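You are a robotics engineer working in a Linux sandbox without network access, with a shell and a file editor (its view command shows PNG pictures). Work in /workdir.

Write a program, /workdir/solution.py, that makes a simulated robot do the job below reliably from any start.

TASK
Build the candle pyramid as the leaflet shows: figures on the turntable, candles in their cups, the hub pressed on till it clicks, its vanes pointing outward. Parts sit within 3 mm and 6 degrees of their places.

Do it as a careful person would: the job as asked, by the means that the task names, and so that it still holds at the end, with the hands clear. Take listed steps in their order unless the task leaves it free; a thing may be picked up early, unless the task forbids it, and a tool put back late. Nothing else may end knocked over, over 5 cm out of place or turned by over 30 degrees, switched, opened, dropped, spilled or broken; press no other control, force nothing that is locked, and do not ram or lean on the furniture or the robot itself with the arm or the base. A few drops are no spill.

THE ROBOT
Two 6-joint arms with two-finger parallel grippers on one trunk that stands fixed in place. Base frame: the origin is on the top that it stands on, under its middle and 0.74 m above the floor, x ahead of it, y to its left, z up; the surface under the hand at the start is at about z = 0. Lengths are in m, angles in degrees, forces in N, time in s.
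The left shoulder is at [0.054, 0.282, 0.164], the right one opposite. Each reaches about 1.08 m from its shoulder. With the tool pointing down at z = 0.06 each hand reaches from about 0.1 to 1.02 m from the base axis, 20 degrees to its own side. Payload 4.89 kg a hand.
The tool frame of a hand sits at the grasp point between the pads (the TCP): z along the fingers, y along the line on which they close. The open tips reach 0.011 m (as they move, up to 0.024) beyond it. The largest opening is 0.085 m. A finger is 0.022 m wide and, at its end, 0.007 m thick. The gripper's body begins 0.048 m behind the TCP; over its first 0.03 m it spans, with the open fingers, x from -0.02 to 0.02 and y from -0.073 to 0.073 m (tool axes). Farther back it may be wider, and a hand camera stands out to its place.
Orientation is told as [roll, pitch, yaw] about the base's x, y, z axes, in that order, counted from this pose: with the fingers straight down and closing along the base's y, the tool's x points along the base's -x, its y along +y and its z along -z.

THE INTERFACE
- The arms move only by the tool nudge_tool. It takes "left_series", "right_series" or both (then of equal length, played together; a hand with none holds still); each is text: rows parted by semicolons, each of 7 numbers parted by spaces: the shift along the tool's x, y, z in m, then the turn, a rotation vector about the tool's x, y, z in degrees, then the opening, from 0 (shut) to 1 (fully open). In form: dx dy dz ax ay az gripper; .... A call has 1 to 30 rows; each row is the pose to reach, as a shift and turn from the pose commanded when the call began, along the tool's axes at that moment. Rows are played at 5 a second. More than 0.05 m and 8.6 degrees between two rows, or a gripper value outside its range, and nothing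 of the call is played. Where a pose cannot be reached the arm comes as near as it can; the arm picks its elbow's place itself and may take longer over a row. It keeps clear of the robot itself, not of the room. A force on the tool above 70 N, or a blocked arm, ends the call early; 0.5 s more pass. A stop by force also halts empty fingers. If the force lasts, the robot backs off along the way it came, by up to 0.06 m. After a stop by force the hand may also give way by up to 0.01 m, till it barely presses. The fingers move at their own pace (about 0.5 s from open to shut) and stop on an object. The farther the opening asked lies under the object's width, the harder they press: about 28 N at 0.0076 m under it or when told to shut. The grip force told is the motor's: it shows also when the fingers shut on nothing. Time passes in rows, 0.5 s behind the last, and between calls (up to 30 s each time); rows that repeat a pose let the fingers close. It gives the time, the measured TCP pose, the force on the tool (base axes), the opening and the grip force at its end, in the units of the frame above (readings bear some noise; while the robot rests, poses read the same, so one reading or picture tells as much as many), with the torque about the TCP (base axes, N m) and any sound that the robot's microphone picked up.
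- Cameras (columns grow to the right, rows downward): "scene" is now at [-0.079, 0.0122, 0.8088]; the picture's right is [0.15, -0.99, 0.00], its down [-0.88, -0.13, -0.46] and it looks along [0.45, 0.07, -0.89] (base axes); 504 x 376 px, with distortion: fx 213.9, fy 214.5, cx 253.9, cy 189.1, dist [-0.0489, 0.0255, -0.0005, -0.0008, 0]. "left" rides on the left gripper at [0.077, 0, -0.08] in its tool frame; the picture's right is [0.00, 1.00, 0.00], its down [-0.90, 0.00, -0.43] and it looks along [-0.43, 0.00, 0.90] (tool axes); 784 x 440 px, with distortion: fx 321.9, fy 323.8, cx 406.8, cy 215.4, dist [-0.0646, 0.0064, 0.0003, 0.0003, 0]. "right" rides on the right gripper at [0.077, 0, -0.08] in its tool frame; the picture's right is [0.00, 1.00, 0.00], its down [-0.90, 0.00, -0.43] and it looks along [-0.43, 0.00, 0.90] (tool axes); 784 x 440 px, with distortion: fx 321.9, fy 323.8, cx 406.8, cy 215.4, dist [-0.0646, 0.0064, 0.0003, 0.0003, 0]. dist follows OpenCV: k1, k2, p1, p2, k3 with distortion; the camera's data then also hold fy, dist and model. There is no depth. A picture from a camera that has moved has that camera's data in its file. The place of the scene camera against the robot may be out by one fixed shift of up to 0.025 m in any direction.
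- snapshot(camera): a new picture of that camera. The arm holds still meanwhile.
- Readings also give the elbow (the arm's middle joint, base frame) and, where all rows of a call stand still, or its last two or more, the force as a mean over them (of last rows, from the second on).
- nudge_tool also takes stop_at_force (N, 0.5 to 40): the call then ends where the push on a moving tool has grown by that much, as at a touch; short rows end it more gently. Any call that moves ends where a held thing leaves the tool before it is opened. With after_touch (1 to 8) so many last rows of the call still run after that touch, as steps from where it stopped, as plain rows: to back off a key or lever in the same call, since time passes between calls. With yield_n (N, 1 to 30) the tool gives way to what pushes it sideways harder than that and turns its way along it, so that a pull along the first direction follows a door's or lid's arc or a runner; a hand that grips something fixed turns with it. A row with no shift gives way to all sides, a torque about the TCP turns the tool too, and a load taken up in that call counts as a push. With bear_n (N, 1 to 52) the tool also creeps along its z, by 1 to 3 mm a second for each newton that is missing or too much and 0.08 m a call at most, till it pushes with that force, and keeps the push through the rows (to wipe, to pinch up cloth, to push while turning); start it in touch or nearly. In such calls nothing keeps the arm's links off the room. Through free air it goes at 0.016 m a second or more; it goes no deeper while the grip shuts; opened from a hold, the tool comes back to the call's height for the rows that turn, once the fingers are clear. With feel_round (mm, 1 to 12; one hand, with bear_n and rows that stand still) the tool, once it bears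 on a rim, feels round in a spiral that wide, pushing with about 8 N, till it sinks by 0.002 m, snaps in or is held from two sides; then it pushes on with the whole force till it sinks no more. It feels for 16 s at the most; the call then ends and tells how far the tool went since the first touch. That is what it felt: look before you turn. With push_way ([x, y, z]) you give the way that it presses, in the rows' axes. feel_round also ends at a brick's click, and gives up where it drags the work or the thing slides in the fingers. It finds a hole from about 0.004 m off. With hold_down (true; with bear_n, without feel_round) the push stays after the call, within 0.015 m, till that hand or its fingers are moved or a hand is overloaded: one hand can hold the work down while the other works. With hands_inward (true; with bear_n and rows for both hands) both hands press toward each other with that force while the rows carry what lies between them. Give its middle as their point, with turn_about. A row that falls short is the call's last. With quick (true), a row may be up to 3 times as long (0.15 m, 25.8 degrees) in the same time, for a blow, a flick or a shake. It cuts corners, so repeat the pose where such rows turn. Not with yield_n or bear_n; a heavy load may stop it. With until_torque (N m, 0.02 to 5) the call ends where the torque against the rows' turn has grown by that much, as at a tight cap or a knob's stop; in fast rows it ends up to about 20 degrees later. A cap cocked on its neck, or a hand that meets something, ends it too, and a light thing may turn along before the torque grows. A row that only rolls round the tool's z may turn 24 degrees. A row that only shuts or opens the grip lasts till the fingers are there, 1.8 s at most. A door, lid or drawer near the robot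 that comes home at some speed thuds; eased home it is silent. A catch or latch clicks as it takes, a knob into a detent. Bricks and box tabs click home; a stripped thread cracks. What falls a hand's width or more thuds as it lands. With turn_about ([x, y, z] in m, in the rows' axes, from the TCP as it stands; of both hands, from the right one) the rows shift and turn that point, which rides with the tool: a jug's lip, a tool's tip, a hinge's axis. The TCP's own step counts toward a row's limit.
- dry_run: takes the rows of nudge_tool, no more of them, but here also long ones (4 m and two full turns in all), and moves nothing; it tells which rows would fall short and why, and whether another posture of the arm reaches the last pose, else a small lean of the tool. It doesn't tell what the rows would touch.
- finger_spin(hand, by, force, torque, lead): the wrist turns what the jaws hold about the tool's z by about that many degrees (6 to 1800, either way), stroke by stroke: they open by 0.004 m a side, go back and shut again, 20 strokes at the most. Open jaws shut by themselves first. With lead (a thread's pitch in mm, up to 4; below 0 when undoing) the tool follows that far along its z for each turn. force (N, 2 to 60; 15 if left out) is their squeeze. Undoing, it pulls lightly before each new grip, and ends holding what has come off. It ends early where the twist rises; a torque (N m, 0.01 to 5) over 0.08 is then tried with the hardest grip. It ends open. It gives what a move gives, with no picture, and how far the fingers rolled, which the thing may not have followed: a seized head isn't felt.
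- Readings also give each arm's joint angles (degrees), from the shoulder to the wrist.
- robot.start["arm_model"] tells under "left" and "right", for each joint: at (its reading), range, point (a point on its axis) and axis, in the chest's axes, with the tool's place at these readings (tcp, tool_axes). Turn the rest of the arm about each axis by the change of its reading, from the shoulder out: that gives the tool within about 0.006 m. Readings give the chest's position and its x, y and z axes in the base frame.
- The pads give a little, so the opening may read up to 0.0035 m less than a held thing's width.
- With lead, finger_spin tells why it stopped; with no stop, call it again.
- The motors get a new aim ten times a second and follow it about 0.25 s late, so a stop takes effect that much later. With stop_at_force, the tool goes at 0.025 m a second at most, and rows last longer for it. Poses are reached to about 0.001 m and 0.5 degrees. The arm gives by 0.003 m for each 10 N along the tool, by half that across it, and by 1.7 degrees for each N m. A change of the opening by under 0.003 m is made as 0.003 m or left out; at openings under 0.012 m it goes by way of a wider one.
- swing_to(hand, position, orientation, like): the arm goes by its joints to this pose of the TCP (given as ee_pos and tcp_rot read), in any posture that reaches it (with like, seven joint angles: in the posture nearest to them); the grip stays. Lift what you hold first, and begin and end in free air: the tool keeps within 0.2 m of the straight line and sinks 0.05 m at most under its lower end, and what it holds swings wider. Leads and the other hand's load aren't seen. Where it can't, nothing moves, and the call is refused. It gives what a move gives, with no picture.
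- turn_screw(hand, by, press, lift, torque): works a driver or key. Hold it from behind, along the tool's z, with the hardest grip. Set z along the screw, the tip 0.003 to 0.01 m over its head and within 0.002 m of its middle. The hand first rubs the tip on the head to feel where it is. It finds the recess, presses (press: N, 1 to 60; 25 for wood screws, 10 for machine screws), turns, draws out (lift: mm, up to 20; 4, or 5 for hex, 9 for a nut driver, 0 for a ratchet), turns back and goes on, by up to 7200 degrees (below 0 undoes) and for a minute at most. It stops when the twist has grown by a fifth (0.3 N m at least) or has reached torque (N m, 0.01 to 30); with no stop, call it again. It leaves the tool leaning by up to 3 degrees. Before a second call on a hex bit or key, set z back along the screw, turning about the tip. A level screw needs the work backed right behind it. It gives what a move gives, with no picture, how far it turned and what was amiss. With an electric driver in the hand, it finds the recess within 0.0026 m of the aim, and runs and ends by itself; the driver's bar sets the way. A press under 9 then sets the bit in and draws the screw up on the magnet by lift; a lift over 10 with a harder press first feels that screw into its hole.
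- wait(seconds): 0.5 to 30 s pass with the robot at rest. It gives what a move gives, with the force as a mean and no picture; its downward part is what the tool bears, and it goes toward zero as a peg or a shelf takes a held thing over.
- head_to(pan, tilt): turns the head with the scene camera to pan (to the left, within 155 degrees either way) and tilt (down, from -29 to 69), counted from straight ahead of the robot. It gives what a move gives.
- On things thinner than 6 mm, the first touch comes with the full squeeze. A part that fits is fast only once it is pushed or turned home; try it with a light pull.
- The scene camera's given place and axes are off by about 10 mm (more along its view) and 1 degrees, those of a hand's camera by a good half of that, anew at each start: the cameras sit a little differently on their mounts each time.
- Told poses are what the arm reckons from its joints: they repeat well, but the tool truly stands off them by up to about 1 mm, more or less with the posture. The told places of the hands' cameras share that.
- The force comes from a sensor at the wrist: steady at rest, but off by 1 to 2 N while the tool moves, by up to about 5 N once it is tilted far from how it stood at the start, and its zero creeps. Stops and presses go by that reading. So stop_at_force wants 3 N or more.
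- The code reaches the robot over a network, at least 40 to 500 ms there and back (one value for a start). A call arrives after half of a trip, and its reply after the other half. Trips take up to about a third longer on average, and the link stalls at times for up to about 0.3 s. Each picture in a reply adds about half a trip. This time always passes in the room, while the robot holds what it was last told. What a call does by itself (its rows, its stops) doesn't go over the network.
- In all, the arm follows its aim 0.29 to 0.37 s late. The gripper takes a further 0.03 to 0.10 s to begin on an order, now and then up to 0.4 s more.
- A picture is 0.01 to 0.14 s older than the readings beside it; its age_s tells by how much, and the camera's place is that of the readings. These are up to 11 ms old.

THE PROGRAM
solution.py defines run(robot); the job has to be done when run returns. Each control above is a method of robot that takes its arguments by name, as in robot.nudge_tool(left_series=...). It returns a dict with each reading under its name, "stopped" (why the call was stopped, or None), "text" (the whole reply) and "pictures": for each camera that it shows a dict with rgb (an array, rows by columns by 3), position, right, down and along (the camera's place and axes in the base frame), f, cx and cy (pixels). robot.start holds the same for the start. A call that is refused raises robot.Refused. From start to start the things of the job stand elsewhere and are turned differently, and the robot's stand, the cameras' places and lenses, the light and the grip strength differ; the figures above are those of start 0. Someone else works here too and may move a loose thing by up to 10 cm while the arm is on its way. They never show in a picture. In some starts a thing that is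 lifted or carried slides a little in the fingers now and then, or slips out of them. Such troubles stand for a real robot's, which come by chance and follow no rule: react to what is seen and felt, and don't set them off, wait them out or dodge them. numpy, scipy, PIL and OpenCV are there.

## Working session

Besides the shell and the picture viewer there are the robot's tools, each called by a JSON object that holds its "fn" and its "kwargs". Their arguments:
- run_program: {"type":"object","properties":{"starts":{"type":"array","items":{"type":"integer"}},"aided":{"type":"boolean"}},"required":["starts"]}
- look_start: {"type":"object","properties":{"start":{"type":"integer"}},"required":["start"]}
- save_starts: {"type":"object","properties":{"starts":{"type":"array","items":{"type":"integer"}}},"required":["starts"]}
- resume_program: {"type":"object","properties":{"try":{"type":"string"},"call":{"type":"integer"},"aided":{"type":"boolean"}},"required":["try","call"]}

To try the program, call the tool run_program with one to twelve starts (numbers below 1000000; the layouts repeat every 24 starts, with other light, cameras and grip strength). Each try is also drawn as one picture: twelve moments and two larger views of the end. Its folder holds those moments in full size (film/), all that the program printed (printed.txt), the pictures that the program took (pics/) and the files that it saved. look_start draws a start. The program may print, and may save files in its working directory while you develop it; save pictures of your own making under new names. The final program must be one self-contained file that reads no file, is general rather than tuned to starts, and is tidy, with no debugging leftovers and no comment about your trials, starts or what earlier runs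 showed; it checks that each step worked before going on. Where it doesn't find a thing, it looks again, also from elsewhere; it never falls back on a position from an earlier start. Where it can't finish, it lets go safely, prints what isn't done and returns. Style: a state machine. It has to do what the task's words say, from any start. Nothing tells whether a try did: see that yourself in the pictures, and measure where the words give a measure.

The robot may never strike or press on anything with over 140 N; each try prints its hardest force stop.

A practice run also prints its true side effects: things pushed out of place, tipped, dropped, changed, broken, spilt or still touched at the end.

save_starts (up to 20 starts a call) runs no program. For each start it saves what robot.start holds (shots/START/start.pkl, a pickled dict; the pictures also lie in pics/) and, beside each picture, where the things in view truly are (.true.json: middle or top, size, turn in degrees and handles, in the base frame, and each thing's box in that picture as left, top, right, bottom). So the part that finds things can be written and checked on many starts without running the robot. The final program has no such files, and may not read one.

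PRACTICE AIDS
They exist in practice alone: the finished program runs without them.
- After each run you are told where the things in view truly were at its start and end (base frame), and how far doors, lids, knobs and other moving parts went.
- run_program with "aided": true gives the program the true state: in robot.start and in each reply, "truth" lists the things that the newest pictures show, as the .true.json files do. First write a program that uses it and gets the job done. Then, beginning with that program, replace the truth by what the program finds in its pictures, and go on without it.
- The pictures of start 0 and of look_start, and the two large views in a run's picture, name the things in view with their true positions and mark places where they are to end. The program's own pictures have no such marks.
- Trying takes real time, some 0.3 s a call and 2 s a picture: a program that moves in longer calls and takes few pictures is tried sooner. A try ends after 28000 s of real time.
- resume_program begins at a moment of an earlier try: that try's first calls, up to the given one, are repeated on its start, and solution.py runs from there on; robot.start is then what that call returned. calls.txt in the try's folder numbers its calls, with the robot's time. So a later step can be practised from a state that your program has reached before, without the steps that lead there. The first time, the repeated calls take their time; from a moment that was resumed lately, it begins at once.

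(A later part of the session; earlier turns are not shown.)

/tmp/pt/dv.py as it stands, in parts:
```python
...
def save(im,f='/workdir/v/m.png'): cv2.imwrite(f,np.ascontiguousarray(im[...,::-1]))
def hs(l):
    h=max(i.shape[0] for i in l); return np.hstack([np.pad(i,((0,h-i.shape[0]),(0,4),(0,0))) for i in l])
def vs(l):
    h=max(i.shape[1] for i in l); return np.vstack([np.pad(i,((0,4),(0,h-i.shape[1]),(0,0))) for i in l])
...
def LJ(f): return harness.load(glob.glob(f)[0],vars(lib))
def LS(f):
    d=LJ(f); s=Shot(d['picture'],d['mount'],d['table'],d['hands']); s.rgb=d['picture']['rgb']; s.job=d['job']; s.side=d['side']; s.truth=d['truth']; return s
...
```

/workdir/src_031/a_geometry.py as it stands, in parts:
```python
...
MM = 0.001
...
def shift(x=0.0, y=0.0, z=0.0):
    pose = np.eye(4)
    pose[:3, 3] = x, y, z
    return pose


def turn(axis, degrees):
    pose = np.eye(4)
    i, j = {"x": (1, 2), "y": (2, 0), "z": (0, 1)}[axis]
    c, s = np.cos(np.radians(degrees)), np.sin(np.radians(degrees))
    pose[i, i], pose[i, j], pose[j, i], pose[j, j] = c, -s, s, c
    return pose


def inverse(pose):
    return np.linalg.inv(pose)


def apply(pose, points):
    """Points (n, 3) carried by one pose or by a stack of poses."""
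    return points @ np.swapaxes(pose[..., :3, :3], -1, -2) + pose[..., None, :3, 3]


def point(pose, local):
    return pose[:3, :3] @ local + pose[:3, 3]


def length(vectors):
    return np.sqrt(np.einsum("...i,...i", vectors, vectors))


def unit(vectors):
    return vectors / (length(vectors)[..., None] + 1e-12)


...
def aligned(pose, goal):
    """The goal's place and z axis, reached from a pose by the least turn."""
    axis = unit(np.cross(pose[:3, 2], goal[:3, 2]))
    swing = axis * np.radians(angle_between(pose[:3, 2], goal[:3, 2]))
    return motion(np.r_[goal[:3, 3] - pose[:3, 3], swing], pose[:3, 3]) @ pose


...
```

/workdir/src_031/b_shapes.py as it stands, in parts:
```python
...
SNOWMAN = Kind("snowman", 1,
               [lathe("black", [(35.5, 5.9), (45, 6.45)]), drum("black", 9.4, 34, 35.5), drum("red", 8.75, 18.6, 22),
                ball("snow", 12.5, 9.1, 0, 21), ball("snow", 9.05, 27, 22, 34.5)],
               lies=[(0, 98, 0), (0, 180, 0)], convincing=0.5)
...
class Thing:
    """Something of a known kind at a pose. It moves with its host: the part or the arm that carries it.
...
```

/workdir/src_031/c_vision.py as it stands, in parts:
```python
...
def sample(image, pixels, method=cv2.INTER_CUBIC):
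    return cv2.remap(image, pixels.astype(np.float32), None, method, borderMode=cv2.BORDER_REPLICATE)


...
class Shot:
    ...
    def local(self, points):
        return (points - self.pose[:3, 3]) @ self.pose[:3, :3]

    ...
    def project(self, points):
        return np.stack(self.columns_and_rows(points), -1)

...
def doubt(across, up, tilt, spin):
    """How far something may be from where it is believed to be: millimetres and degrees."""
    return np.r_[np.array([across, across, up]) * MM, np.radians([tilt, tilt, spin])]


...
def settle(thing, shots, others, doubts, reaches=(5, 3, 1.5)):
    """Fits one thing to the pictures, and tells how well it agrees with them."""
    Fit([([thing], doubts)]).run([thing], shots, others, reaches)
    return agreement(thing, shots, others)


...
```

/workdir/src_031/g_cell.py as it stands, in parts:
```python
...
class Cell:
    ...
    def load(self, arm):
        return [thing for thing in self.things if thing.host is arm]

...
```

{"fn": "run_program", "kwargs": {"starts": [104,105,106,107,108,109,110,111,112,124]}}

```text
start 104: the program ran to its end; ended at 1454 s after 673 calls; force stops 0; side effects: none; picture: runs/031_start104/film.png
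truly, at the start (base frame, m): pyramid base middle [0.306, 0.019, 0.017], turned -90.0 degrees; turntable middle [0.051, 0.163, 0.1], turned -50.0 degrees; turned fir middle [0.156, 0.348, 0.028], turned -37.0 degrees; snowman middle [0.237, 0.478, 0.023], turned 23.0 degrees; turned post middle [0.439, 0.401, 0.093], turned -97.0 degrees; turned post middle [0.433, 0.356, 0.093], turned -97.0 degrees; small candle middle [0.427, 0.31, 0.044], turned -97.0 degrees; small candle middle [0.422, 0.264, 0.044], turned -97.0 degrees; small candle middle [0.416, 0.219, 0.044], turned -97.0 degrees; small candle middle [0.41, 0.173, 0.044], turned -97.0 degrees; crossbar middle [0.24, -0.417, 0.006], turned -20.0 degrees; fan vane middle [0.19, -0.123, 0.018], turned 4.0 degrees; fan vane middle [0.195, -0.185, 0.018], turned 5.0 degrees; fan vane middle [0.2, -0.247, 0.018], turned 5.0 degrees; fan vane middle [0.45, -0.184, 0.018], turned -37.0 degrees; fan vane middle [0.413, -0.234, 0.018], turned -37.0 degrees
truly, at the end (base frame, m): pyramid base middle [0.306, 0.019, 0.017], turned -90.0 degrees; turntable middle [0.306, 0.02, 0.116], turned 89.0 degrees; turned fir middle [0.338, 0.019, 0.071], turned -21.0 degrees; snowman middle [0.273, 0.02, 0.065], turned -119.0 degrees; turned post middle [0.305, -0.052, 0.101], turned -169.0 degrees; turned post middle [0.306, 0.092, 0.101], turned 64.0 degrees; small candle middle [0.25, -0.035, 0.052], turned -46.0 degrees; small candle middle [0.36, -0.036, 0.052], turned 83.0 degrees; small candle middle [0.361, 0.074, 0.052], turned 57.0 degrees; small candle middle [0.251, 0.075, 0.052], turned 170.0 degrees; crossbar middle [0.306, 0.02, 0.176], turned -90.0 degrees; fan vane middle [0.364, 0.053, 0.229], turned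 29.0 degrees; fan vane middle [0.247, -0.013, 0.229], turned -151.0 degrees; fan vane middle [0.305, -0.047, 0.229], turned -91.0 degrees; fan vane middle [0.363, -0.014, 0.229], turned -31.0 degrees; fan vane middle [0.248, 0.054, 0.228], turned 149.0 degrees
GRIP: the crossbar is not where it was
The pyramid is built.

start 105: the program ran to its end; ended at 1521 s after 672 calls; force stops 0; side effects: none; picture: runs/031_start105/film.png
truly, at the start (base frame, m): pyramid base middle [0.314, -0.073, 0.017], turned -98.0 degrees; turntable middle [0.271, 0.403, 0.1], turned -66.0 degrees; turned fir middle [0.128, 0.228, 0.028], turned 59.0 degrees; snowman middle [0.456, 0.17, 0.023], turned -178.0 degrees; turned post middle [0.398, 0.346, 0.093], turned -90.0 degrees; turned post middle [0.398, 0.3, 0.093], turned -90.0 degrees; small candle middle [0.398, 0.254, 0.044], turned -90.0 degrees; small candle middle [0.397, 0.208, 0.044], turned -90.0 degrees; small candle middle [0.397, 0.162, 0.044], turned -90.0 degrees; small candle middle [0.396, 0.116, 0.044], turned -90.0 degrees; crossbar middle [0.343, -0.53, 0.006], turned 31.0 degrees; fan vane middle [0.29, -0.222, 0.018], turned 0.0 degrees; fan vane middle [0.29, -0.284, 0.018], turned 0.0 degrees; fan vane middle [0.29, -0.347, 0.018], turned 0.0 degrees; fan vane middle [0.508, -0.253, 0.018], turned -17.0 degrees; fan vane middle [0.49, -0.313, 0.018], turned -17.0 degrees
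truly, at the end (base frame, m): pyramid base middle [0.315, -0.073, 0.017], turned -97.0 degrees; turntable middle [0.315, -0.073, 0.116], turned 83.0 degrees; turned fir middle [0.282, -0.069, 0.071], turned -107.0 degrees; snowman middle [0.347, -0.077, 0.066], turned 132.0 degrees; turned post middle [0.324, -0.002, 0.101], turned 40.0 degrees; turned post middle [0.306, -0.145, 0.101], turned -66.0 degrees; small candle middle [0.267, -0.011, 0.052], turned -65.0 degrees; small candle middle [0.253, -0.121, 0.052], turned -51.0 degrees; small candle middle [0.362, -0.135, 0.052], turned 58.0 degrees; small candle middle [0.376, -0.025, 0.052], turned -15.0 degrees; crossbar middle [0.315, -0.073, 0.176], turned 83.0 degrees; fan vane middle [0.253, -0.098, 0.229], turned -157.0 degrees; fan vane middle [0.368, -0.113, 0.229], turned -37.0 degrees; fan vane middle [0.261, -0.033, 0.228], turned 143.0 degrees; fan vane middle [0.306, -0.139, 0.229], turned -97.0 degrees; fan vane middle [0.323, -0.007, 0.228], turned 83.0 degrees
GRIP: the fir is not where it was
The pyramid is built.

start 106: the program ran to its end; ended at 1450 s after 637 calls; force stops 0; side effects: none; picture: runs/031_start106/film.png
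truly, at the start (base frame, m): pyramid base middle [0.275, -0.065, 0.017], turned -90.0 degrees; turntable middle [0.117, 0.209, 0.1], turned 80.0 degrees; turned fir middle [0.27, 0.395, 0.028], turned -13.0 degrees; snowman middle [0.099, -0.095, 0.023], turned -180.0 degrees; turned post middle [0.371, 0.341, 0.093], turned -96.0 degrees; turned post middle [0.366, 0.295, 0.093], turned -96.0 degrees; small candle middle [0.361, 0.249, 0.044], turned -96.0 degrees; small candle middle [0.356, 0.203, 0.044], turned -96.0 degrees; small candle middle [0.351, 0.158, 0.044], turned -96.0 degrees; small candle middle [0.346, 0.112, 0.044], turned -96.0 degrees; crossbar middle [0.411, -0.446, 0.006], turned 62.0 degrees; fan vane middle [0.224, -0.264, 0.018], turned 7.0 degrees; fan vane middle [0.232, -0.326, 0.018], turned 7.0 degrees; fan vane middle [0.24, -0.387, 0.018], turned 7.0 degrees; fan vane middle [0.498, -0.183, 0.018], turned 1.0 degrees; fan vane middle [0.5, -0.245, 0.018], turned 1.0 degrees
truly, at the end (base frame, m): pyramid base middle [0.275, -0.065, 0.017], turned -90.0 degrees; turntable middle [0.275, -0.065, 0.116], turned -90.0 degrees; turned fir middle [0.308, -0.065, 0.071], turned 61.0 degrees; snowman middle [0.242, -0.065, 0.066], turned 47.0 degrees; turned post middle [0.274, -0.137, 0.101], turned -157.0 degrees; turned post middle [0.275, 0.007, 0.101], turned -5.0 degrees; small candle middle [0.33, -0.01, 0.052], turned -16.0 degrees; small candle middle [0.22, -0.01, 0.052], turned -4.0 degrees; small candle middle [0.219, -0.12, 0.052], turned -7.0 degrees; small candle middle [0.33, -0.121, 0.052], turned 158.0 degrees; crossbar middle [0.275, -0.065, 0.176], turned 90.0 degrees; fan vane middle [0.217, -0.032, 0.229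], turned 150.0 degrees; fan vane middle [0.276, -0.132, 0.228], turned -90.0 degrees; fan vane middle [0.275, 0.001, 0.229], turned 90.0 degrees; fan vane middle [0.218, -0.099, 0.229], turned -150.0 degrees; fan vane middle [0.333, -0.032, 0.229], turned 30.0 degrees
The pyramid is built.

start 107: the program ran to its end; ended at 1417 s after 670 calls; force stops 0; side effects: none; picture: runs/031_start107/film.png
truly, at the start (base frame, m): pyramid base middle [0.336, 0.037, 0.017], turned -82.0 degrees; turntable middle [0.131, -0.016, 0.1], turned 96.0 degrees; turned fir middle [0.438, 0.516, 0.028], turned 42.0 degrees; snowman middle [0.475, 0.281, 0.023], turned 0.0 degrees; turned post middle [0.368, 0.427, 0.093], turned -94.0 degrees; turned post middle [0.366, 0.381, 0.093], turned -94.0 degrees; small candle middle [0.363, 0.335, 0.044], turned -94.0 degrees; small candle middle [0.36, 0.289, 0.044], turned -94.0 degrees; small candle middle [0.357, 0.243, 0.044], turned -94.0 degrees; small candle middle [0.354, 0.197, 0.044], turned -94.0 degrees; crossbar middle [0.339, -0.383, 0.006], turned 4.0 degrees; fan vane middle [0.229, -0.131, 0.018], turned -14.0 degrees; fan vane middle [0.215, -0.191, 0.018], turned -14.0 degrees; fan vane middle [0.2, -0.252, 0.018], turned -14.0 degrees; fan vane middle [0.39, -0.188, 0.018], turned 5.0 degrees; fan vane middle [0.396, -0.249, 0.018], turned 5.0 degrees
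truly, at the end (base frame, m): pyramid base middle [0.336, 0.037, 0.017], turned -82.0 degrees; turntable middle [0.336, 0.037, 0.116], turned -81.0 degrees; turned fir middle [0.368, 0.042, 0.071], turned 97.0 degrees; snowman middle [0.303, 0.032, 0.066], turned 63.0 degrees; turned post middle [0.326, 0.108, 0.101], turned 171.0 degrees; turned post middle [0.345, -0.034, 0.101], turned -150.0 degrees; small candle middle [0.289, -0.025, 0.052], turned -11.0 degrees; small candle middle [0.398, -0.01, 0.052], turned 61.0 degrees; small candle middle [0.382, 0.099, 0.052], turned 65.0 degrees; small candle middle [0.273, 0.084, 0.052], turned 1.0 degrees; crossbar middle [0.336, 0.037, 0.176], turned 98.0 degrees; fan vane middle [0.399, 0.013, 0.228], turned -21.0 degrees; fan vane middle [0.274, 0.06, 0.229], turned 159.0 degrees; fan vane middle [0.285, -0.005, 0.229], turned -141.0 degrees; fan vane middle [0.347, -0.029, 0.228], turned -81.0 degrees; fan vane middle [0.326, 0.102, 0.229], turned 99.0 degrees
GRIP: the turntable is not where it was
The pyramid is built.

start 108: the program ran to its end; ended at 1547 s after 671 calls; force stops 0; side effects: none; picture: runs/031_start108/film.png
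truly, at the start (base frame, m): pyramid base middle [0.302, -0.059, 0.017], turned -100.0 degrees; turntable middle [0.22, 0.142, 0.108], turned -123.0 degrees; turned fir middle [0.311, 0.263, 0.028], turned 8.0 degrees; snowman middle [0.269, 0.416, 0.023], turned -83.0 degrees; turned post middle [0.409, 0.338, 0.093], turned -91.0 degrees; turned post middle [0.408, 0.292, 0.093], turned -91.0 degrees; small candle middle [0.407, 0.246, 0.044], turned -91.0 degrees; small candle middle [0.406, 0.2, 0.044], turned -91.0 degrees; small candle middle [0.405, 0.154, 0.044], turned -91.0 degrees; small candle middle [0.404, 0.108, 0.044], turned -91.0 degrees; fan vane middle [0.292, -0.21, 0.018], turned 1.0 degrees; fan vane middle [0.294, -0.272, 0.018], turned 2.0 degrees; fan vane middle [0.296, -0.334, 0.018], turned 2.0 degrees; fan vane middle [0.456, -0.261, 0.018], turned 16.0 degrees; fan vane middle [0.474, -0.32, 0.018], turned 16.0 degrees; fan vane middle [0.491, -0.38, 0.018], turned 16.0 degrees
truly, at the end (base frame, m): pyramid base middle [0.302, -0.059, 0.017], turned -100.0 degrees; turntable middle [0.302, -0.059, 0.116], turned 79.0 degrees; turned fir middle [0.335, -0.065, 0.071], turned 133.0 degrees; snowman middle [0.27, -0.053, 0.065], turned 153.0 degrees; turned post middle [0.315, 0.012, 0.101], turned 30.0 degrees; turned post middle [0.29, -0.13, 0.101], turned -79.0 degrees; small candle middle [0.239, -0.104, 0.052], turned 69.0 degrees; small candle middle [0.347, -0.123, 0.052], turned 106.0 degrees; small candle middle [0.257, 0.005, 0.052], turned -4.0 degrees; small candle middle [0.366, -0.015, 0.052], turned 150.0 degrees; crossbar middle [0.303, -0.059, 0.176], turned -100.0 degrees; fan vane middle [0.239, -0.081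, 0.229], turned -160.0 degrees; fan vane middle [0.353, -0.102, 0.229], turned -40.0 degrees; fan vane middle [0.251, -0.015, 0.228], turned 140.0 degrees; fan vane middle [0.29, -0.124, 0.229], turned -100.0 degrees; fan vane middle [0.314, 0.007, 0.228], turned 80.0 degrees
GRIP: the fir is not where it was
The pyramid is built.

start 109: the program ran to its end; ended at 1504 s after 643 calls; force stops 0; side effects: none; picture: runs/031_start109/film.png
truly, at the start (base frame, m): pyramid base middle [0.335, 0.022, 0.017], turned -85.0 degrees; turntable middle [0.051, 0.18, 0.093], turned -97.0 degrees; turned fir middle [0.461, 0.169, 0.028], turned -164.0 degrees; snowman middle [0.166, 0.335, 0.023], turned 124.0 degrees; turned post middle [0.38, 0.412, 0.093], turned -97.0 degrees; turned post middle [0.374, 0.367, 0.093], turned -97.0 degrees; small candle middle [0.369, 0.321, 0.044], turned -97.0 degrees; small candle middle [0.363, 0.275, 0.044], turned -97.0 degrees; small candle middle [0.358, 0.23, 0.044], turned -97.0 degrees; small candle middle [0.353, 0.184, 0.044], turned -97.0 degrees; crossbar middle [0.456, -0.317, 0.006], turned -1.0 degrees; fan vane middle [0.29, -0.123, 0.018], turned 0.0 degrees; fan vane middle [0.29, -0.185, 0.018], turned 0.0 degrees; fan vane middle [0.29, -0.247, 0.018], turned 0.0 degrees; fan vane middle [0.475, -0.121, 0.018], turned 1.0 degrees; fan vane middle [0.477, -0.183, 0.018], turned 1.0 degrees
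truly, at the end (base frame, m): pyramid base middle [0.335, 0.022, 0.017], turned -85.0 degrees; turntable middle [0.335, 0.022, 0.116], turned 95.0 degrees; turned fir middle [0.368, 0.025, 0.071], turned 2.0 degrees; snowman middle [0.302, 0.019, 0.066], turned -14.0 degrees; turned post middle [0.342, -0.05, 0.101], turned -164.0 degrees; turned post middle [0.328, 0.094, 0.101], turned -169.0 degrees; small candle middle [0.275, 0.072, 0.052], turned -29.0 degrees; small candle middle [0.395, -0.028, 0.052], turned 63.0 degrees; small candle middle [0.285, -0.038, 0.052], turned -111.0 degrees; small candle middle [0.384, 0.082, 0.052], turned -169.0 degrees; crossbar middle [0.335, 0.022, 0.176], turned -85.0 degrees; fan vane middle [0.342, -0.044, 0.228], turned -84.0 degrees; fan vane middle [0.39, 0.061, 0.228], turned 36.0 degrees; fan vane middle [0.281, -0.017, 0.229], turned -144.0 degrees; fan vane middle [0.396, -0.005, 0.228], turned -24.0 degrees; fan vane middle [0.275, 0.05, 0.229], turned 156.0 degrees
The pyramid is built.

start 110: the program ran to its end; ended at 1471 s after 679 calls; force stops 0; side effects: none; picture: runs/031_start110/film.png
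truly, at the start (base frame, m): pyramid base middle [0.262, 0.016, 0.017], turned 90.0 degrees; turntable middle [0.167, 0.24, 0.093], turned 48.0 degrees; turned fir middle [0.44, 0.277, 0.028], turned -141.0 degrees; snowman middle [0.464, 0.505, 0.023], turned -137.0 degrees; turned post middle [0.35, 0.423, 0.093], turned -85.0 degrees; turned post middle [0.354, 0.378, 0.093], turned -85.0 degrees; small candle middle [0.357, 0.332, 0.044], turned -85.0 degrees; small candle middle [0.361, 0.286, 0.044], turned -85.0 degrees; small candle middle [0.365, 0.24, 0.044], turned -85.0 degrees; small candle middle [0.368, 0.194, 0.044], turned -85.0 degrees; crossbar middle [0.596, -0.328, 0.006], turned 92.0 degrees; fan vane middle [0.285, -0.14, 0.018], turned -6.0 degrees; fan vane middle [0.279, -0.201, 0.018], turned -6.0 degrees; fan vane middle [0.272, -0.263, 0.018], turned -6.0 degrees; fan vane middle [0.488, -0.051, 0.018], turned -15.0 degrees; fan vane middle [0.473, -0.111, 0.018], turned -15.0 degrees
truly, at the end (base frame, m): pyramid base middle [0.262, 0.016, 0.017], turned 90.0 degrees; turntable middle [0.262, 0.016, 0.116], turned 90.0 degrees; turned fir middle [0.295, 0.017, 0.071], turned 150.0 degrees; snowman middle [0.229, 0.016, 0.066], turned 126.0 degrees; turned post middle [0.262, 0.088, 0.101], turned 41.0 degrees; turned post middle [0.262, -0.056, 0.101], turned -149.0 degrees; small candle middle [0.207, 0.072, 0.052], turned -6.0 degrees; small candle middle [0.317, -0.039, 0.052], turned 61.0 degrees; small candle middle [0.317, 0.071, 0.052], turned -175.0 degrees; small candle middle [0.207, -0.039, 0.052], turned -60.0 degrees; crossbar middle [0.262, 0.016, 0.176], turned 90.0 degrees; fan vane middle [0.205, 0.05, 0.229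], turned 150.0 degrees; fan vane middle [0.205, -0.017, 0.229], turned -150.0 degrees; fan vane middle [0.262, 0.083, 0.229], turned 90.0 degrees; fan vane middle [0.32, 0.05, 0.228], turned 30.0 degrees; fan vane middle [0.263, -0.05, 0.229], turned -90.0 degrees
GRIP: the snowman is not where it was
The pyramid is built.

start 111: the program ran to its end; ended at 1450 s after 667 calls; force stops 0; side effects: none; picture: runs/031_start111/film.png
truly, at the start (base frame, m): pyramid base middle [0.291, -0.067, 0.017], turned 97.0 degrees; turntable middle [0.274, 0.176, 0.108], turned -105.0 degrees; turned fir middle [0.447, 0.13, 0.028], turned 21.0 degrees; snowman middle [0.127, 0.049, 0.023], turned 35.0 degrees; turned post middle [0.385, 0.315, 0.093], turned -90.0 degrees; turned post middle [0.385, 0.269, 0.093], turned -90.0 degrees; small candle middle [0.385, 0.223, 0.044], turned -90.0 degrees; small candle middle [0.385, 0.177, 0.044], turned -90.0 degrees; small candle middle [0.385, 0.131, 0.044], turned -90.0 degrees; small candle middle [0.385, 0.085, 0.044], turned -90.0 degrees; fan vane middle [0.289, -0.238, 0.018], turned -17.0 degrees; fan vane middle [0.271, -0.298, 0.018], turned -17.0 degrees; fan vane middle [0.253, -0.357, 0.018], turned -17.0 degrees; fan vane middle [0.525, -0.166, 0.018], turned 12.0 degrees; fan vane middle [0.538, -0.227, 0.018], turned 12.0 degrees; fan vane middle [0.55, -0.288, 0.018], turned 12.0 degrees
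truly, at the end (base frame, m): pyramid base middle [0.291, -0.068, 0.017], turned 97.0 degrees; turntable middle [0.292, -0.068, 0.116], turned -83.0 degrees; turned fir middle [0.259, -0.072, 0.071], turned 22.0 degrees; snowman middle [0.324, -0.064, 0.065], turned 49.0 degrees; turned post middle [0.282, 0.004, 0.101], turned 29.0 degrees; turned post middle [0.3, -0.139, 0.101], turned 69.0 degrees; small candle middle [0.244, -0.129, 0.052], turned 54.0 degrees; small candle middle [0.353, -0.115, 0.052], turned 130.0 degrees; small candle middle [0.23, -0.02, 0.052], turned -5.0 degrees; small candle middle [0.339, -0.006, 0.052], turned 162.0 degrees; crossbar middle [0.292, -0.067, 0.176], turned 97.0 degrees; fan vane middle [0.3, -0.134, 0.228], turned -83.0 degrees; fan vane middle [0.345, -0.028, 0.229], turned 37.0 degrees; fan vane middle [0.284, -0.002, 0.229], turned 97.0 degrees; fan vane middle [0.353, -0.094, 0.228], turned -23.0 degrees; fan vane middle [0.239, -0.108, 0.229], turned -143.0 degrees
GRIP: the fingers met something
The pyramid is built.

start 112: the program ran to its end; ended at 1434 s after 639 calls; force stops 0; side effects: none; picture: runs/031_start112/film.png
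truly, at the start (base frame, m): pyramid base middle [0.39, 0.048, 0.017], turned -86.0 degrees; turntable middle [0.229, 0.369, 0.093], turned -23.0 degrees; turned fir middle [0.308, 0.445, 0.028], turned -106.0 degrees; snowman middle [0.13, 0.149, 0.023], turned 116.0 degrees; turned post middle [0.396, 0.429, 0.093], turned -83.0 degrees; turned post middle [0.402, 0.383, 0.093], turned -83.0 degrees; small candle middle [0.408, 0.337, 0.044], turned -83.0 degrees; small candle middle [0.414, 0.292, 0.044], turned -83.0 degrees; small candle middle [0.42, 0.246, 0.044], turned -83.0 degrees; small candle middle [0.426, 0.2, 0.044], turned -83.0 degrees; crossbar middle [0.476, -0.401, 0.006], turned 52.0 degrees; fan vane middle [0.216, -0.091, 0.018], turned -1.0 degrees; fan vane middle [0.215, -0.153, 0.018], turned -1.0 degrees; fan vane middle [0.215, -0.215, 0.018], turned -1.0 degrees; fan vane middle [0.411, -0.107, 0.018], turned 18.0 degrees; fan vane middle [0.429, -0.166, 0.018], turned 18.0 degrees
truly, at the end (base frame, m): pyramid base middle [0.391, 0.048, 0.017], turned -86.0 degrees; turntable middle [0.391, 0.048, 0.116], turned 93.0 degrees; turned fir middle [0.424, 0.05, 0.071], turned 156.0 degrees; snowman middle [0.358, 0.047, 0.066], turned 119.0 degrees; turned post middle [0.395, -0.024, 0.101], turned -144.0 degrees; turned post middle [0.386, 0.12, 0.101], turned -168.0 degrees; small candle middle [0.339, -0.01, 0.052], turned -27.0 degrees; small candle middle [0.449, -0.004, 0.052], turned 78.0 degrees; small candle middle [0.442, 0.106, 0.052], turned 12.0 degrees; small candle middle [0.332, 0.1, 0.052], turned 5.0 degrees; crossbar middle [0.391, 0.048, 0.176], turned 94.0 degrees; fan vane middle [0.451, 0.018, 0.228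], turned -27.0 degrees; fan vane middle [0.388, 0.115, 0.229], turned 93.0 degrees; fan vane middle [0.332, 0.078, 0.229], turned 153.0 degrees; fan vane middle [0.335, 0.012, 0.229], turned -147.0 degrees; fan vane middle [0.395, -0.019, 0.229], turned -87.0 degrees
The pyramid is built.

start 124: the program ran to its end; ended at 1590 s after 672 calls; force stops 0; side effects: none; picture: runs/031_start124/film.png
truly, at the start (base frame, m): pyramid base middle [0.305, -0.067, 0.017], turned -83.0 degrees; turntable middle [0.105, 0.2, 0.093], turned -89.0 degrees; turned fir middle [0.187, 0.074, 0.028], turned -74.0 degrees; snowman middle [0.129, 0.028, 0.023], turned 176.0 degrees; turned post middle [0.296, 0.338, 0.093], turned -82.0 degrees; turned post middle [0.303, 0.293, 0.093], turned -82.0 degrees; small candle middle [0.309, 0.247, 0.044], turned -82.0 degrees; small candle middle [0.316, 0.202, 0.044], turned -82.0 degrees; small candle middle [0.322, 0.156, 0.044], turned -82.0 degrees; small candle middle [0.329, 0.11, 0.044], turned -82.0 degrees; crossbar middle [0.376, -0.502, 0.006], turned -62.0 degrees; fan vane middle [0.121, -0.184, 0.018], turned 18.0 degrees; fan vane middle [0.14, -0.243, 0.018], turned 18.0 degrees; fan vane middle [0.16, -0.302, 0.018], turned 18.0 degrees; fan vane middle [0.42, -0.25, 0.018], turned -1.0 degrees; fan vane middle [0.42, -0.312, 0.018], turned -1.0 degrees
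truly, at the end (base frame, m): pyramid base middle [0.306, -0.067, 0.017], turned -83.0 degrees; turntable middle [0.306, -0.067, 0.116], turned 97.0 degrees; turned fir middle [0.273, -0.071, 0.071], turned -148.0 degrees; snowman middle [0.339, -0.063, 0.066], turned 173.0 degrees; turned post middle [0.297, 0.005, 0.101], turned 22.0 degrees; turned post middle [0.315, -0.138, 0.101], turned 76.0 degrees; small candle middle [0.244, -0.019, 0.052], turned 65.0 degrees; small candle middle [0.353, -0.005, 0.052], turned -112.0 degrees; small candle middle [0.258, -0.128, 0.052], turned -17.0 degrees; small candle middle [0.368, -0.115, 0.052], turned 159.0 degrees; crossbar middle [0.306, -0.067, 0.176], turned -83.0 degrees; fan vane middle [0.367, -0.092, 0.229], turned -23.0 degrees; fan vane middle [0.358, -0.026, 0.229], turned 37.0 degrees; fan vane middle [0.297, 0.0, 0.228], turned 97.0 degrees; fan vane middle [0.314, -0.133, 0.229], turned -83.0 degrees; fan vane middle [0.244, -0.041, 0.228], turned 157.0 degrees
The pyramid is built.
```

View /workdir/runs/031_start111/film.png

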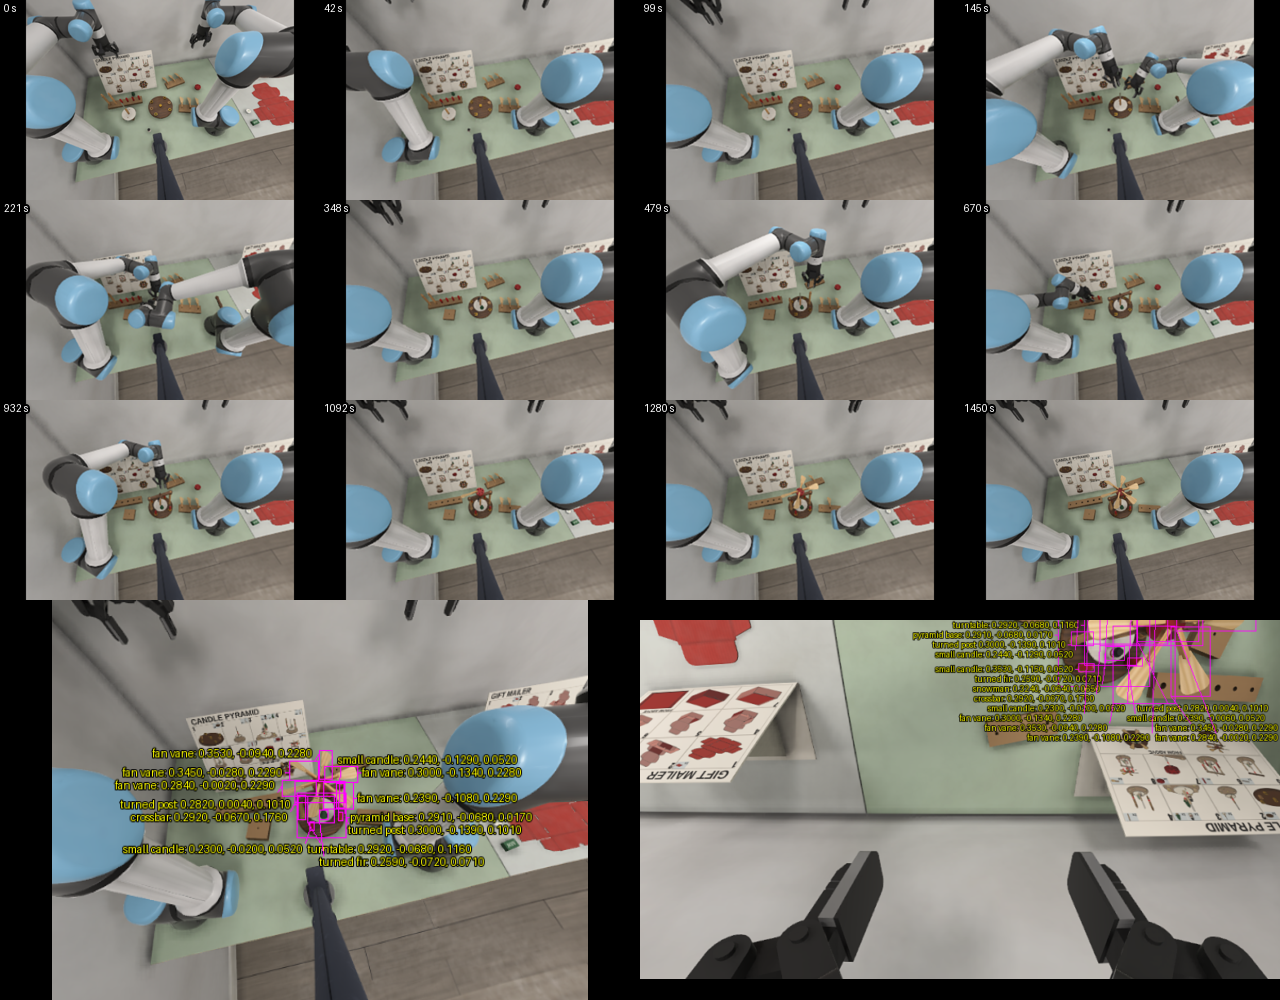

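```bash
cd /workdir; cp solution.py final_031.py; ls runs/031_start111/film runs/031_start111/pics | head -30
```

```text
runs/031_start111/film:
00_0s.png
01_42s.png
02_99s.png
03_145s.png
04_221s.png
05_348s.png
06_479s.png
07_670s.png
08_932s.png
09_1092s.png
10_1280s.png
11_1450s.png

runs/031_start111/pics:
000_left.json
000_left.png
000_right.json
000_right.png
000_scene.json
000_scene.png
008_right.json
008_right.png
012_right.json
012_right.png
015_right.json
015_right.png
019_right.json
019_right.png
022_right.json
```

```bash
cd /workdir; export OMP_NUM_THREADS=1; ls v | head -50; ls runs/00[1-4]_start0/pics | head -60 | tr '\n' ' '; ls runs/031_start111/pics | tail -8
```

```text
a.png
b.png
c.png
cal13.pkl
cal14.pkl
cal20.pkl
cal5.pkl
cal7.pkl
cal9.pkl
fail.pkl
m.png
m2.png
o1.txt
o2.txt
scenes0.png
scenes1.png
scenes2.png
scenes3.png
w13.pkl
w14.pkl
w20.pkl
w5.pkl
w7.pkl
w9.pkl
world0.pkl
world1.pkl
world10.pkl
world11.pkl
world12.pkl
world13.pkl
world14.pkl
world15.pkl
world16.pkl
world17.pkl
world18.pkl
world19.pkl
world2.pkl
world20.pkl
world21.pkl
world22.pkl
world23.pkl
world3.pkl
world4.pkl
world5.pkl
world6.pkl
world7.pkl
world8.pkl
world9.pkl
runs/003_start0/pics: 000_left.json 000_left.png 000_right.json 000_right.png 000_scene.json 000_scene.png 003_right.json 003_right.png 004_left.json 004_left.png 007_left.json 007_left.png 009_left.json 009_left.png 011_left.json 011_left.png 014_left.json 014_left.png 016_left.json 016_left.png 018_left.json 018_left.png  runs/004_start0/pics: 000_left.json 000_left.png 000_right.json 000_right.png 000_scene.json 000_scene.png 005_left.json 005_left.png 007_left.json 007_left.png 009_left.json 009_left.png 012_left.json 012_left.png 017_left.json 017_left.png 022_left.json 022_left.png 027_left.json 027_left.png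 032_left.json 032_left.png 037_left.json 037_left.png 042_left.json 042_left.png 047_right.json 047_right.png 052_right.json 052_right.png 057_right.json 057_right.png 062_right.json 062_right.png 067_right.json 710_right.json
710_right.png
713_right.json
713_right.png
718_left.json
718_left.png
721_left.json
721_left.png
```

```bash
cd /workdir; export OMP_NUM_THREADS=1; cat > t.py <<'EOF'
from dv import *
F=sorted(glob.glob('runs/003_start0/pics/0[01]*_left.png'))[2:]
I=[cv2.imread(f)[::-1,::-1,::-1] for f in F]
save(vs([hs(I[i:i+2]) for i in range(0,len(I),2)]))
EOF
python t.py
```

```text
(no output)
```

View /workdir/v/m.png

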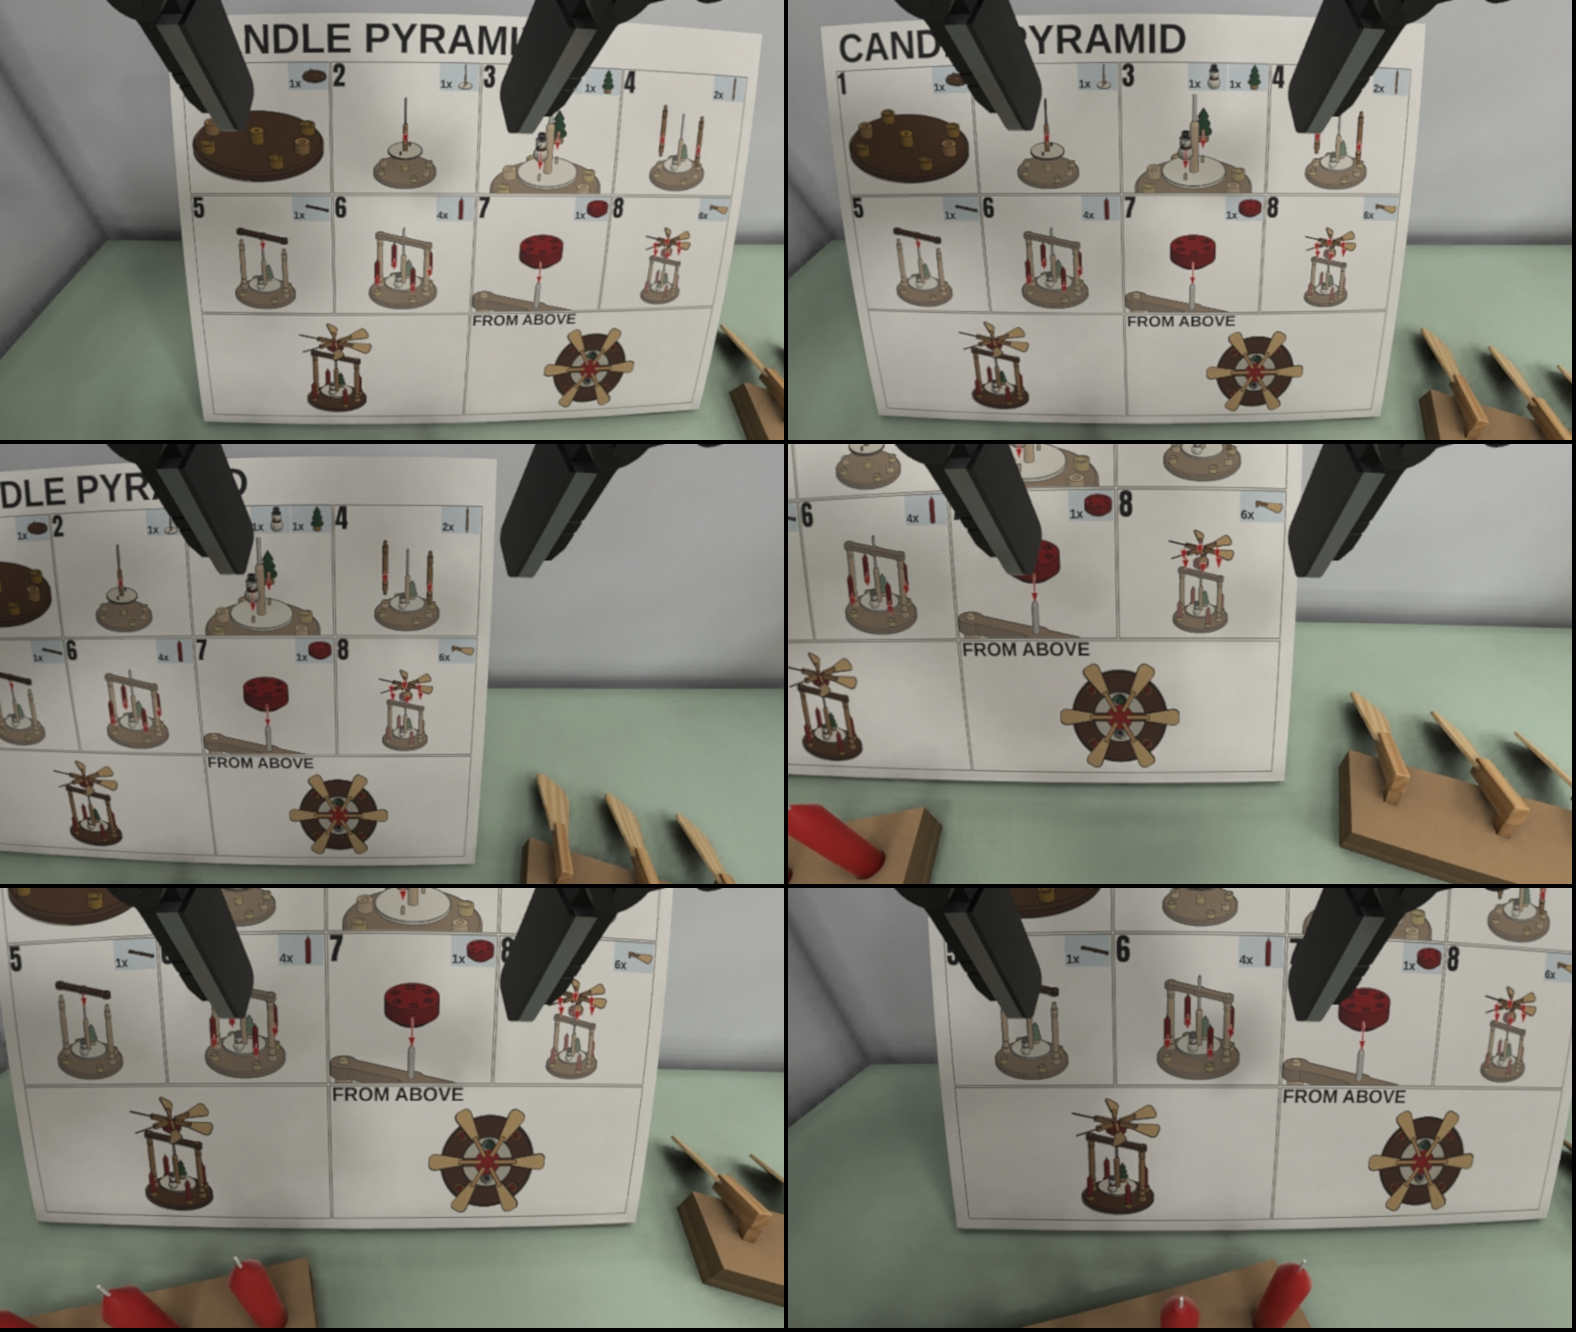

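```bash
cd /workdir; export OMP_NUM_THREADS=1; cat > t.py <<'EOF'
from dv import *
F=sorted(glob.glob('runs/003_start0/pics/0[01]*_left.png'))[2:]
I=[cv2.imread(f)[::-1,::-1,::-1] for f in F]
z=lambda im,x,y,w,h,s=7:cv2.resize(np.clip(im[y:y+h,x:x+w]*1.6,0,255).astype(np.uint8),None,fx=s,fy=s,interpolation=cv2.INTER_CUBIC)
row=[z(I[2],235,105,50,60),z(I[2],258,55,40,40,10),z(I[0],525,115,50,60),z(I[1],408,58,36,36,11),z(I[4],470,268,40,40,10)]
R=[]
for run in ('029_start83','029_start85','029_start86'):
    fs=sorted(glob.glob(f'runs/{run}/job_*.pkl'))
    g=[f for f in fs if 'GRIP' in f and LJ(f).part.kind is SNOWMAN][-1]; n=int(g.split('_')[-2])
    for f in [f for f in sorted(glob.glob(f'runs/{run}/shot_*.pkl')) if int(f[-8:-4])>n][:4]:
        s=LS(f); p=s.job.part; c=s.project(p.middle); r=int(0.035/length(s.local(p.middle))*322)
        im=s.rgb[max(0,int(c[1])-r):int(c[1])+r,max(0,int(c[0])-r):int(c[0])+r]; R.append(cv2.resize(im,(260,260),interpolation=cv2.INTER_CUBIC)[::-1,::-1])
save(vs([hs(row),hs(R[:6]),hs(R[6:])]))
EOF
python t.py
```

```text
(no output)
```

View /workdir/v/m.png

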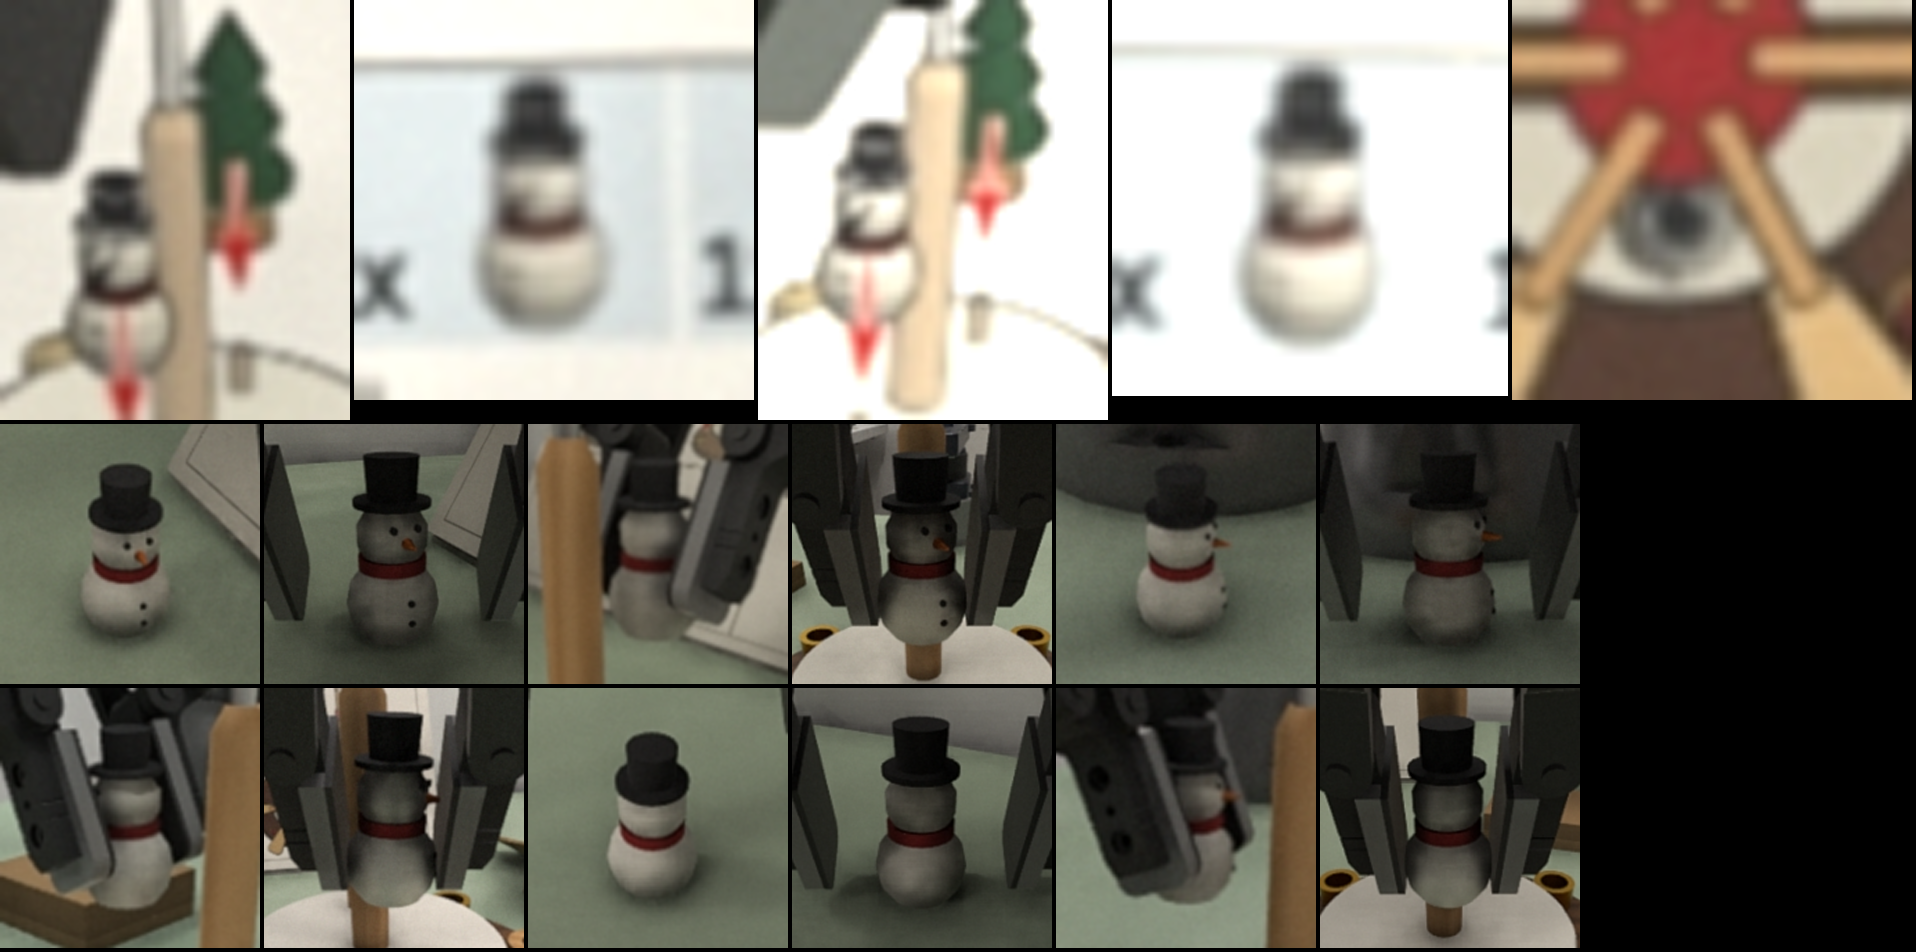

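```bash
cd /workdir; export OMP_NUM_THREADS=1; cat > t.py <<'EOF'
from dv import *
import os
D=[]
for run in sorted(glob.glob('runs/029*')+glob.glob('runs/030*')+glob.glob('runs/028*')):
    fs=sorted(glob.glob(f'{run}/shot_*.pkl'))
    for f in fs:
        n=int(f[-8:-4])
        if not 60<n<220: continue
        try: d=LJ(f)
        except Exception as e: continue
        j=d['job']
        if not j.part or j.part.kind is not SNOWMAN or not d['truth']: continue
        t=[t for t in d['truth'] if 'snowman' in str(t)]
        D.append((run[5:],n,j.state.name,d['side'],t))
print(len(D)); print(D[0]); print(D[3])
pickle.dump(D,open('v/snow.pkl','wb'))
EOF
python t.py
```

```text
350
('028_start72', 86, 'GRIP', 'left', [{'name': 'snowman', 'centre': [0.237, 0.323, 0.023], 'size': [0.025, 0.025, 0.045], 'yaw': -175.0, 'tilt': 0, 'foot_top_z': [0.0, 0.045]}])
('028_start72', 98, 'LINE_UP', 'left', [{'name': 'snowman', 'centre': [0.287, 0.011, 0.102], 'size': [0.025, 0.025, 0.045], 'yaw': -151.0, 'tilt': 0, 'foot_top_z': [0.079, 0.125]}])
```

```bash
cd /workdir; export OMP_NUM_THREADS=1; cat > t.py <<'EOF'
from dv import *
D=pickle.load(open('v/snow.pkl','rb')); O=[]
for run,n,state,side,t in D:
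    if not t or t[0]['tilt']>8 or state not in('GRIP','LINE_UP','INSERT','CHECK'): continue
    s=LS(f'runs/{run}/shot_{n:04d}.pkl'); p=s.job.part; t=t[0]
    th=Thing(SNOWMAN,aligned(turn('z',t['yaw']),p.pose)); th.pose=shift(*(np.array(t['centre'])-th.middle))@th.pose
    others=[x for x in s.job.cell.things if x is not p]
    a=settle(th,[s],others,doubt(1,1,1,0.01))
    if a>0.4: O.append((run,n,state,side,th.pose,a))
pickle.dump(O,open('v/snow2.pkl','wb')); print(len(O))
# unwrap
az,z=np.meshgrid(np.radians(np.arange(-180,180,1.)),np.arange(35,0,-.2))
r=np.sqrt(np.maximum(np.maximum(12.5**2-(z-9.1)**2,9.05**2-(z-27)**2),1)); cz=np.where(z>20,27,9.1)
P=np.stack([r*np.cos(az),r*np.sin(az),z],-1)*MM; N=unit(P-np.stack([0*z,0*z,cz],-1)*MM)
acc=np.zeros(P.shape); w=np.zeros(z.shape)+1e-6; side=np.zeros((150,200,3)); ns=0
for run,n,state,sd,pose,a in O:
    s=LS(f'runs/{run}/shot_{n:04d}.pkl'); eye=point(inverse(pose),s.pose[:3,3])
    if length(eye)>0.2: continue
    im=sample(s.rgb,s.project(apply(pose,P))).astype(float); k=np.clip(np.sum(N*unit(eye-P),-1)-.45,0,1)**2
    im/=np.median(im[k>.1])+1; acc+=im*k[...,None]; w+=k
    if abs(unit(eye)[0])>0.8:
        Y,Z=np.meshgrid(np.arange(-20,20,.2),np.arange(40,10,-.2)); side+=sample(s.rgb,s.project(apply(pose,np.stack([0*Y,Y,Z],-1)*MM))); ns+=1
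A=cv2.resize(np.clip(acc/w[...,None]*170,0,255).astype(np.uint8),None,fx=3,fy=3); B=cv2.resize(np.clip(side/max(ns,1)*3,0,255).astype(np.uint8),None,fx=3,fy=3)
save(hs([A,B])); print(ns)
EOF
python t.py
```

```text
294
43
```

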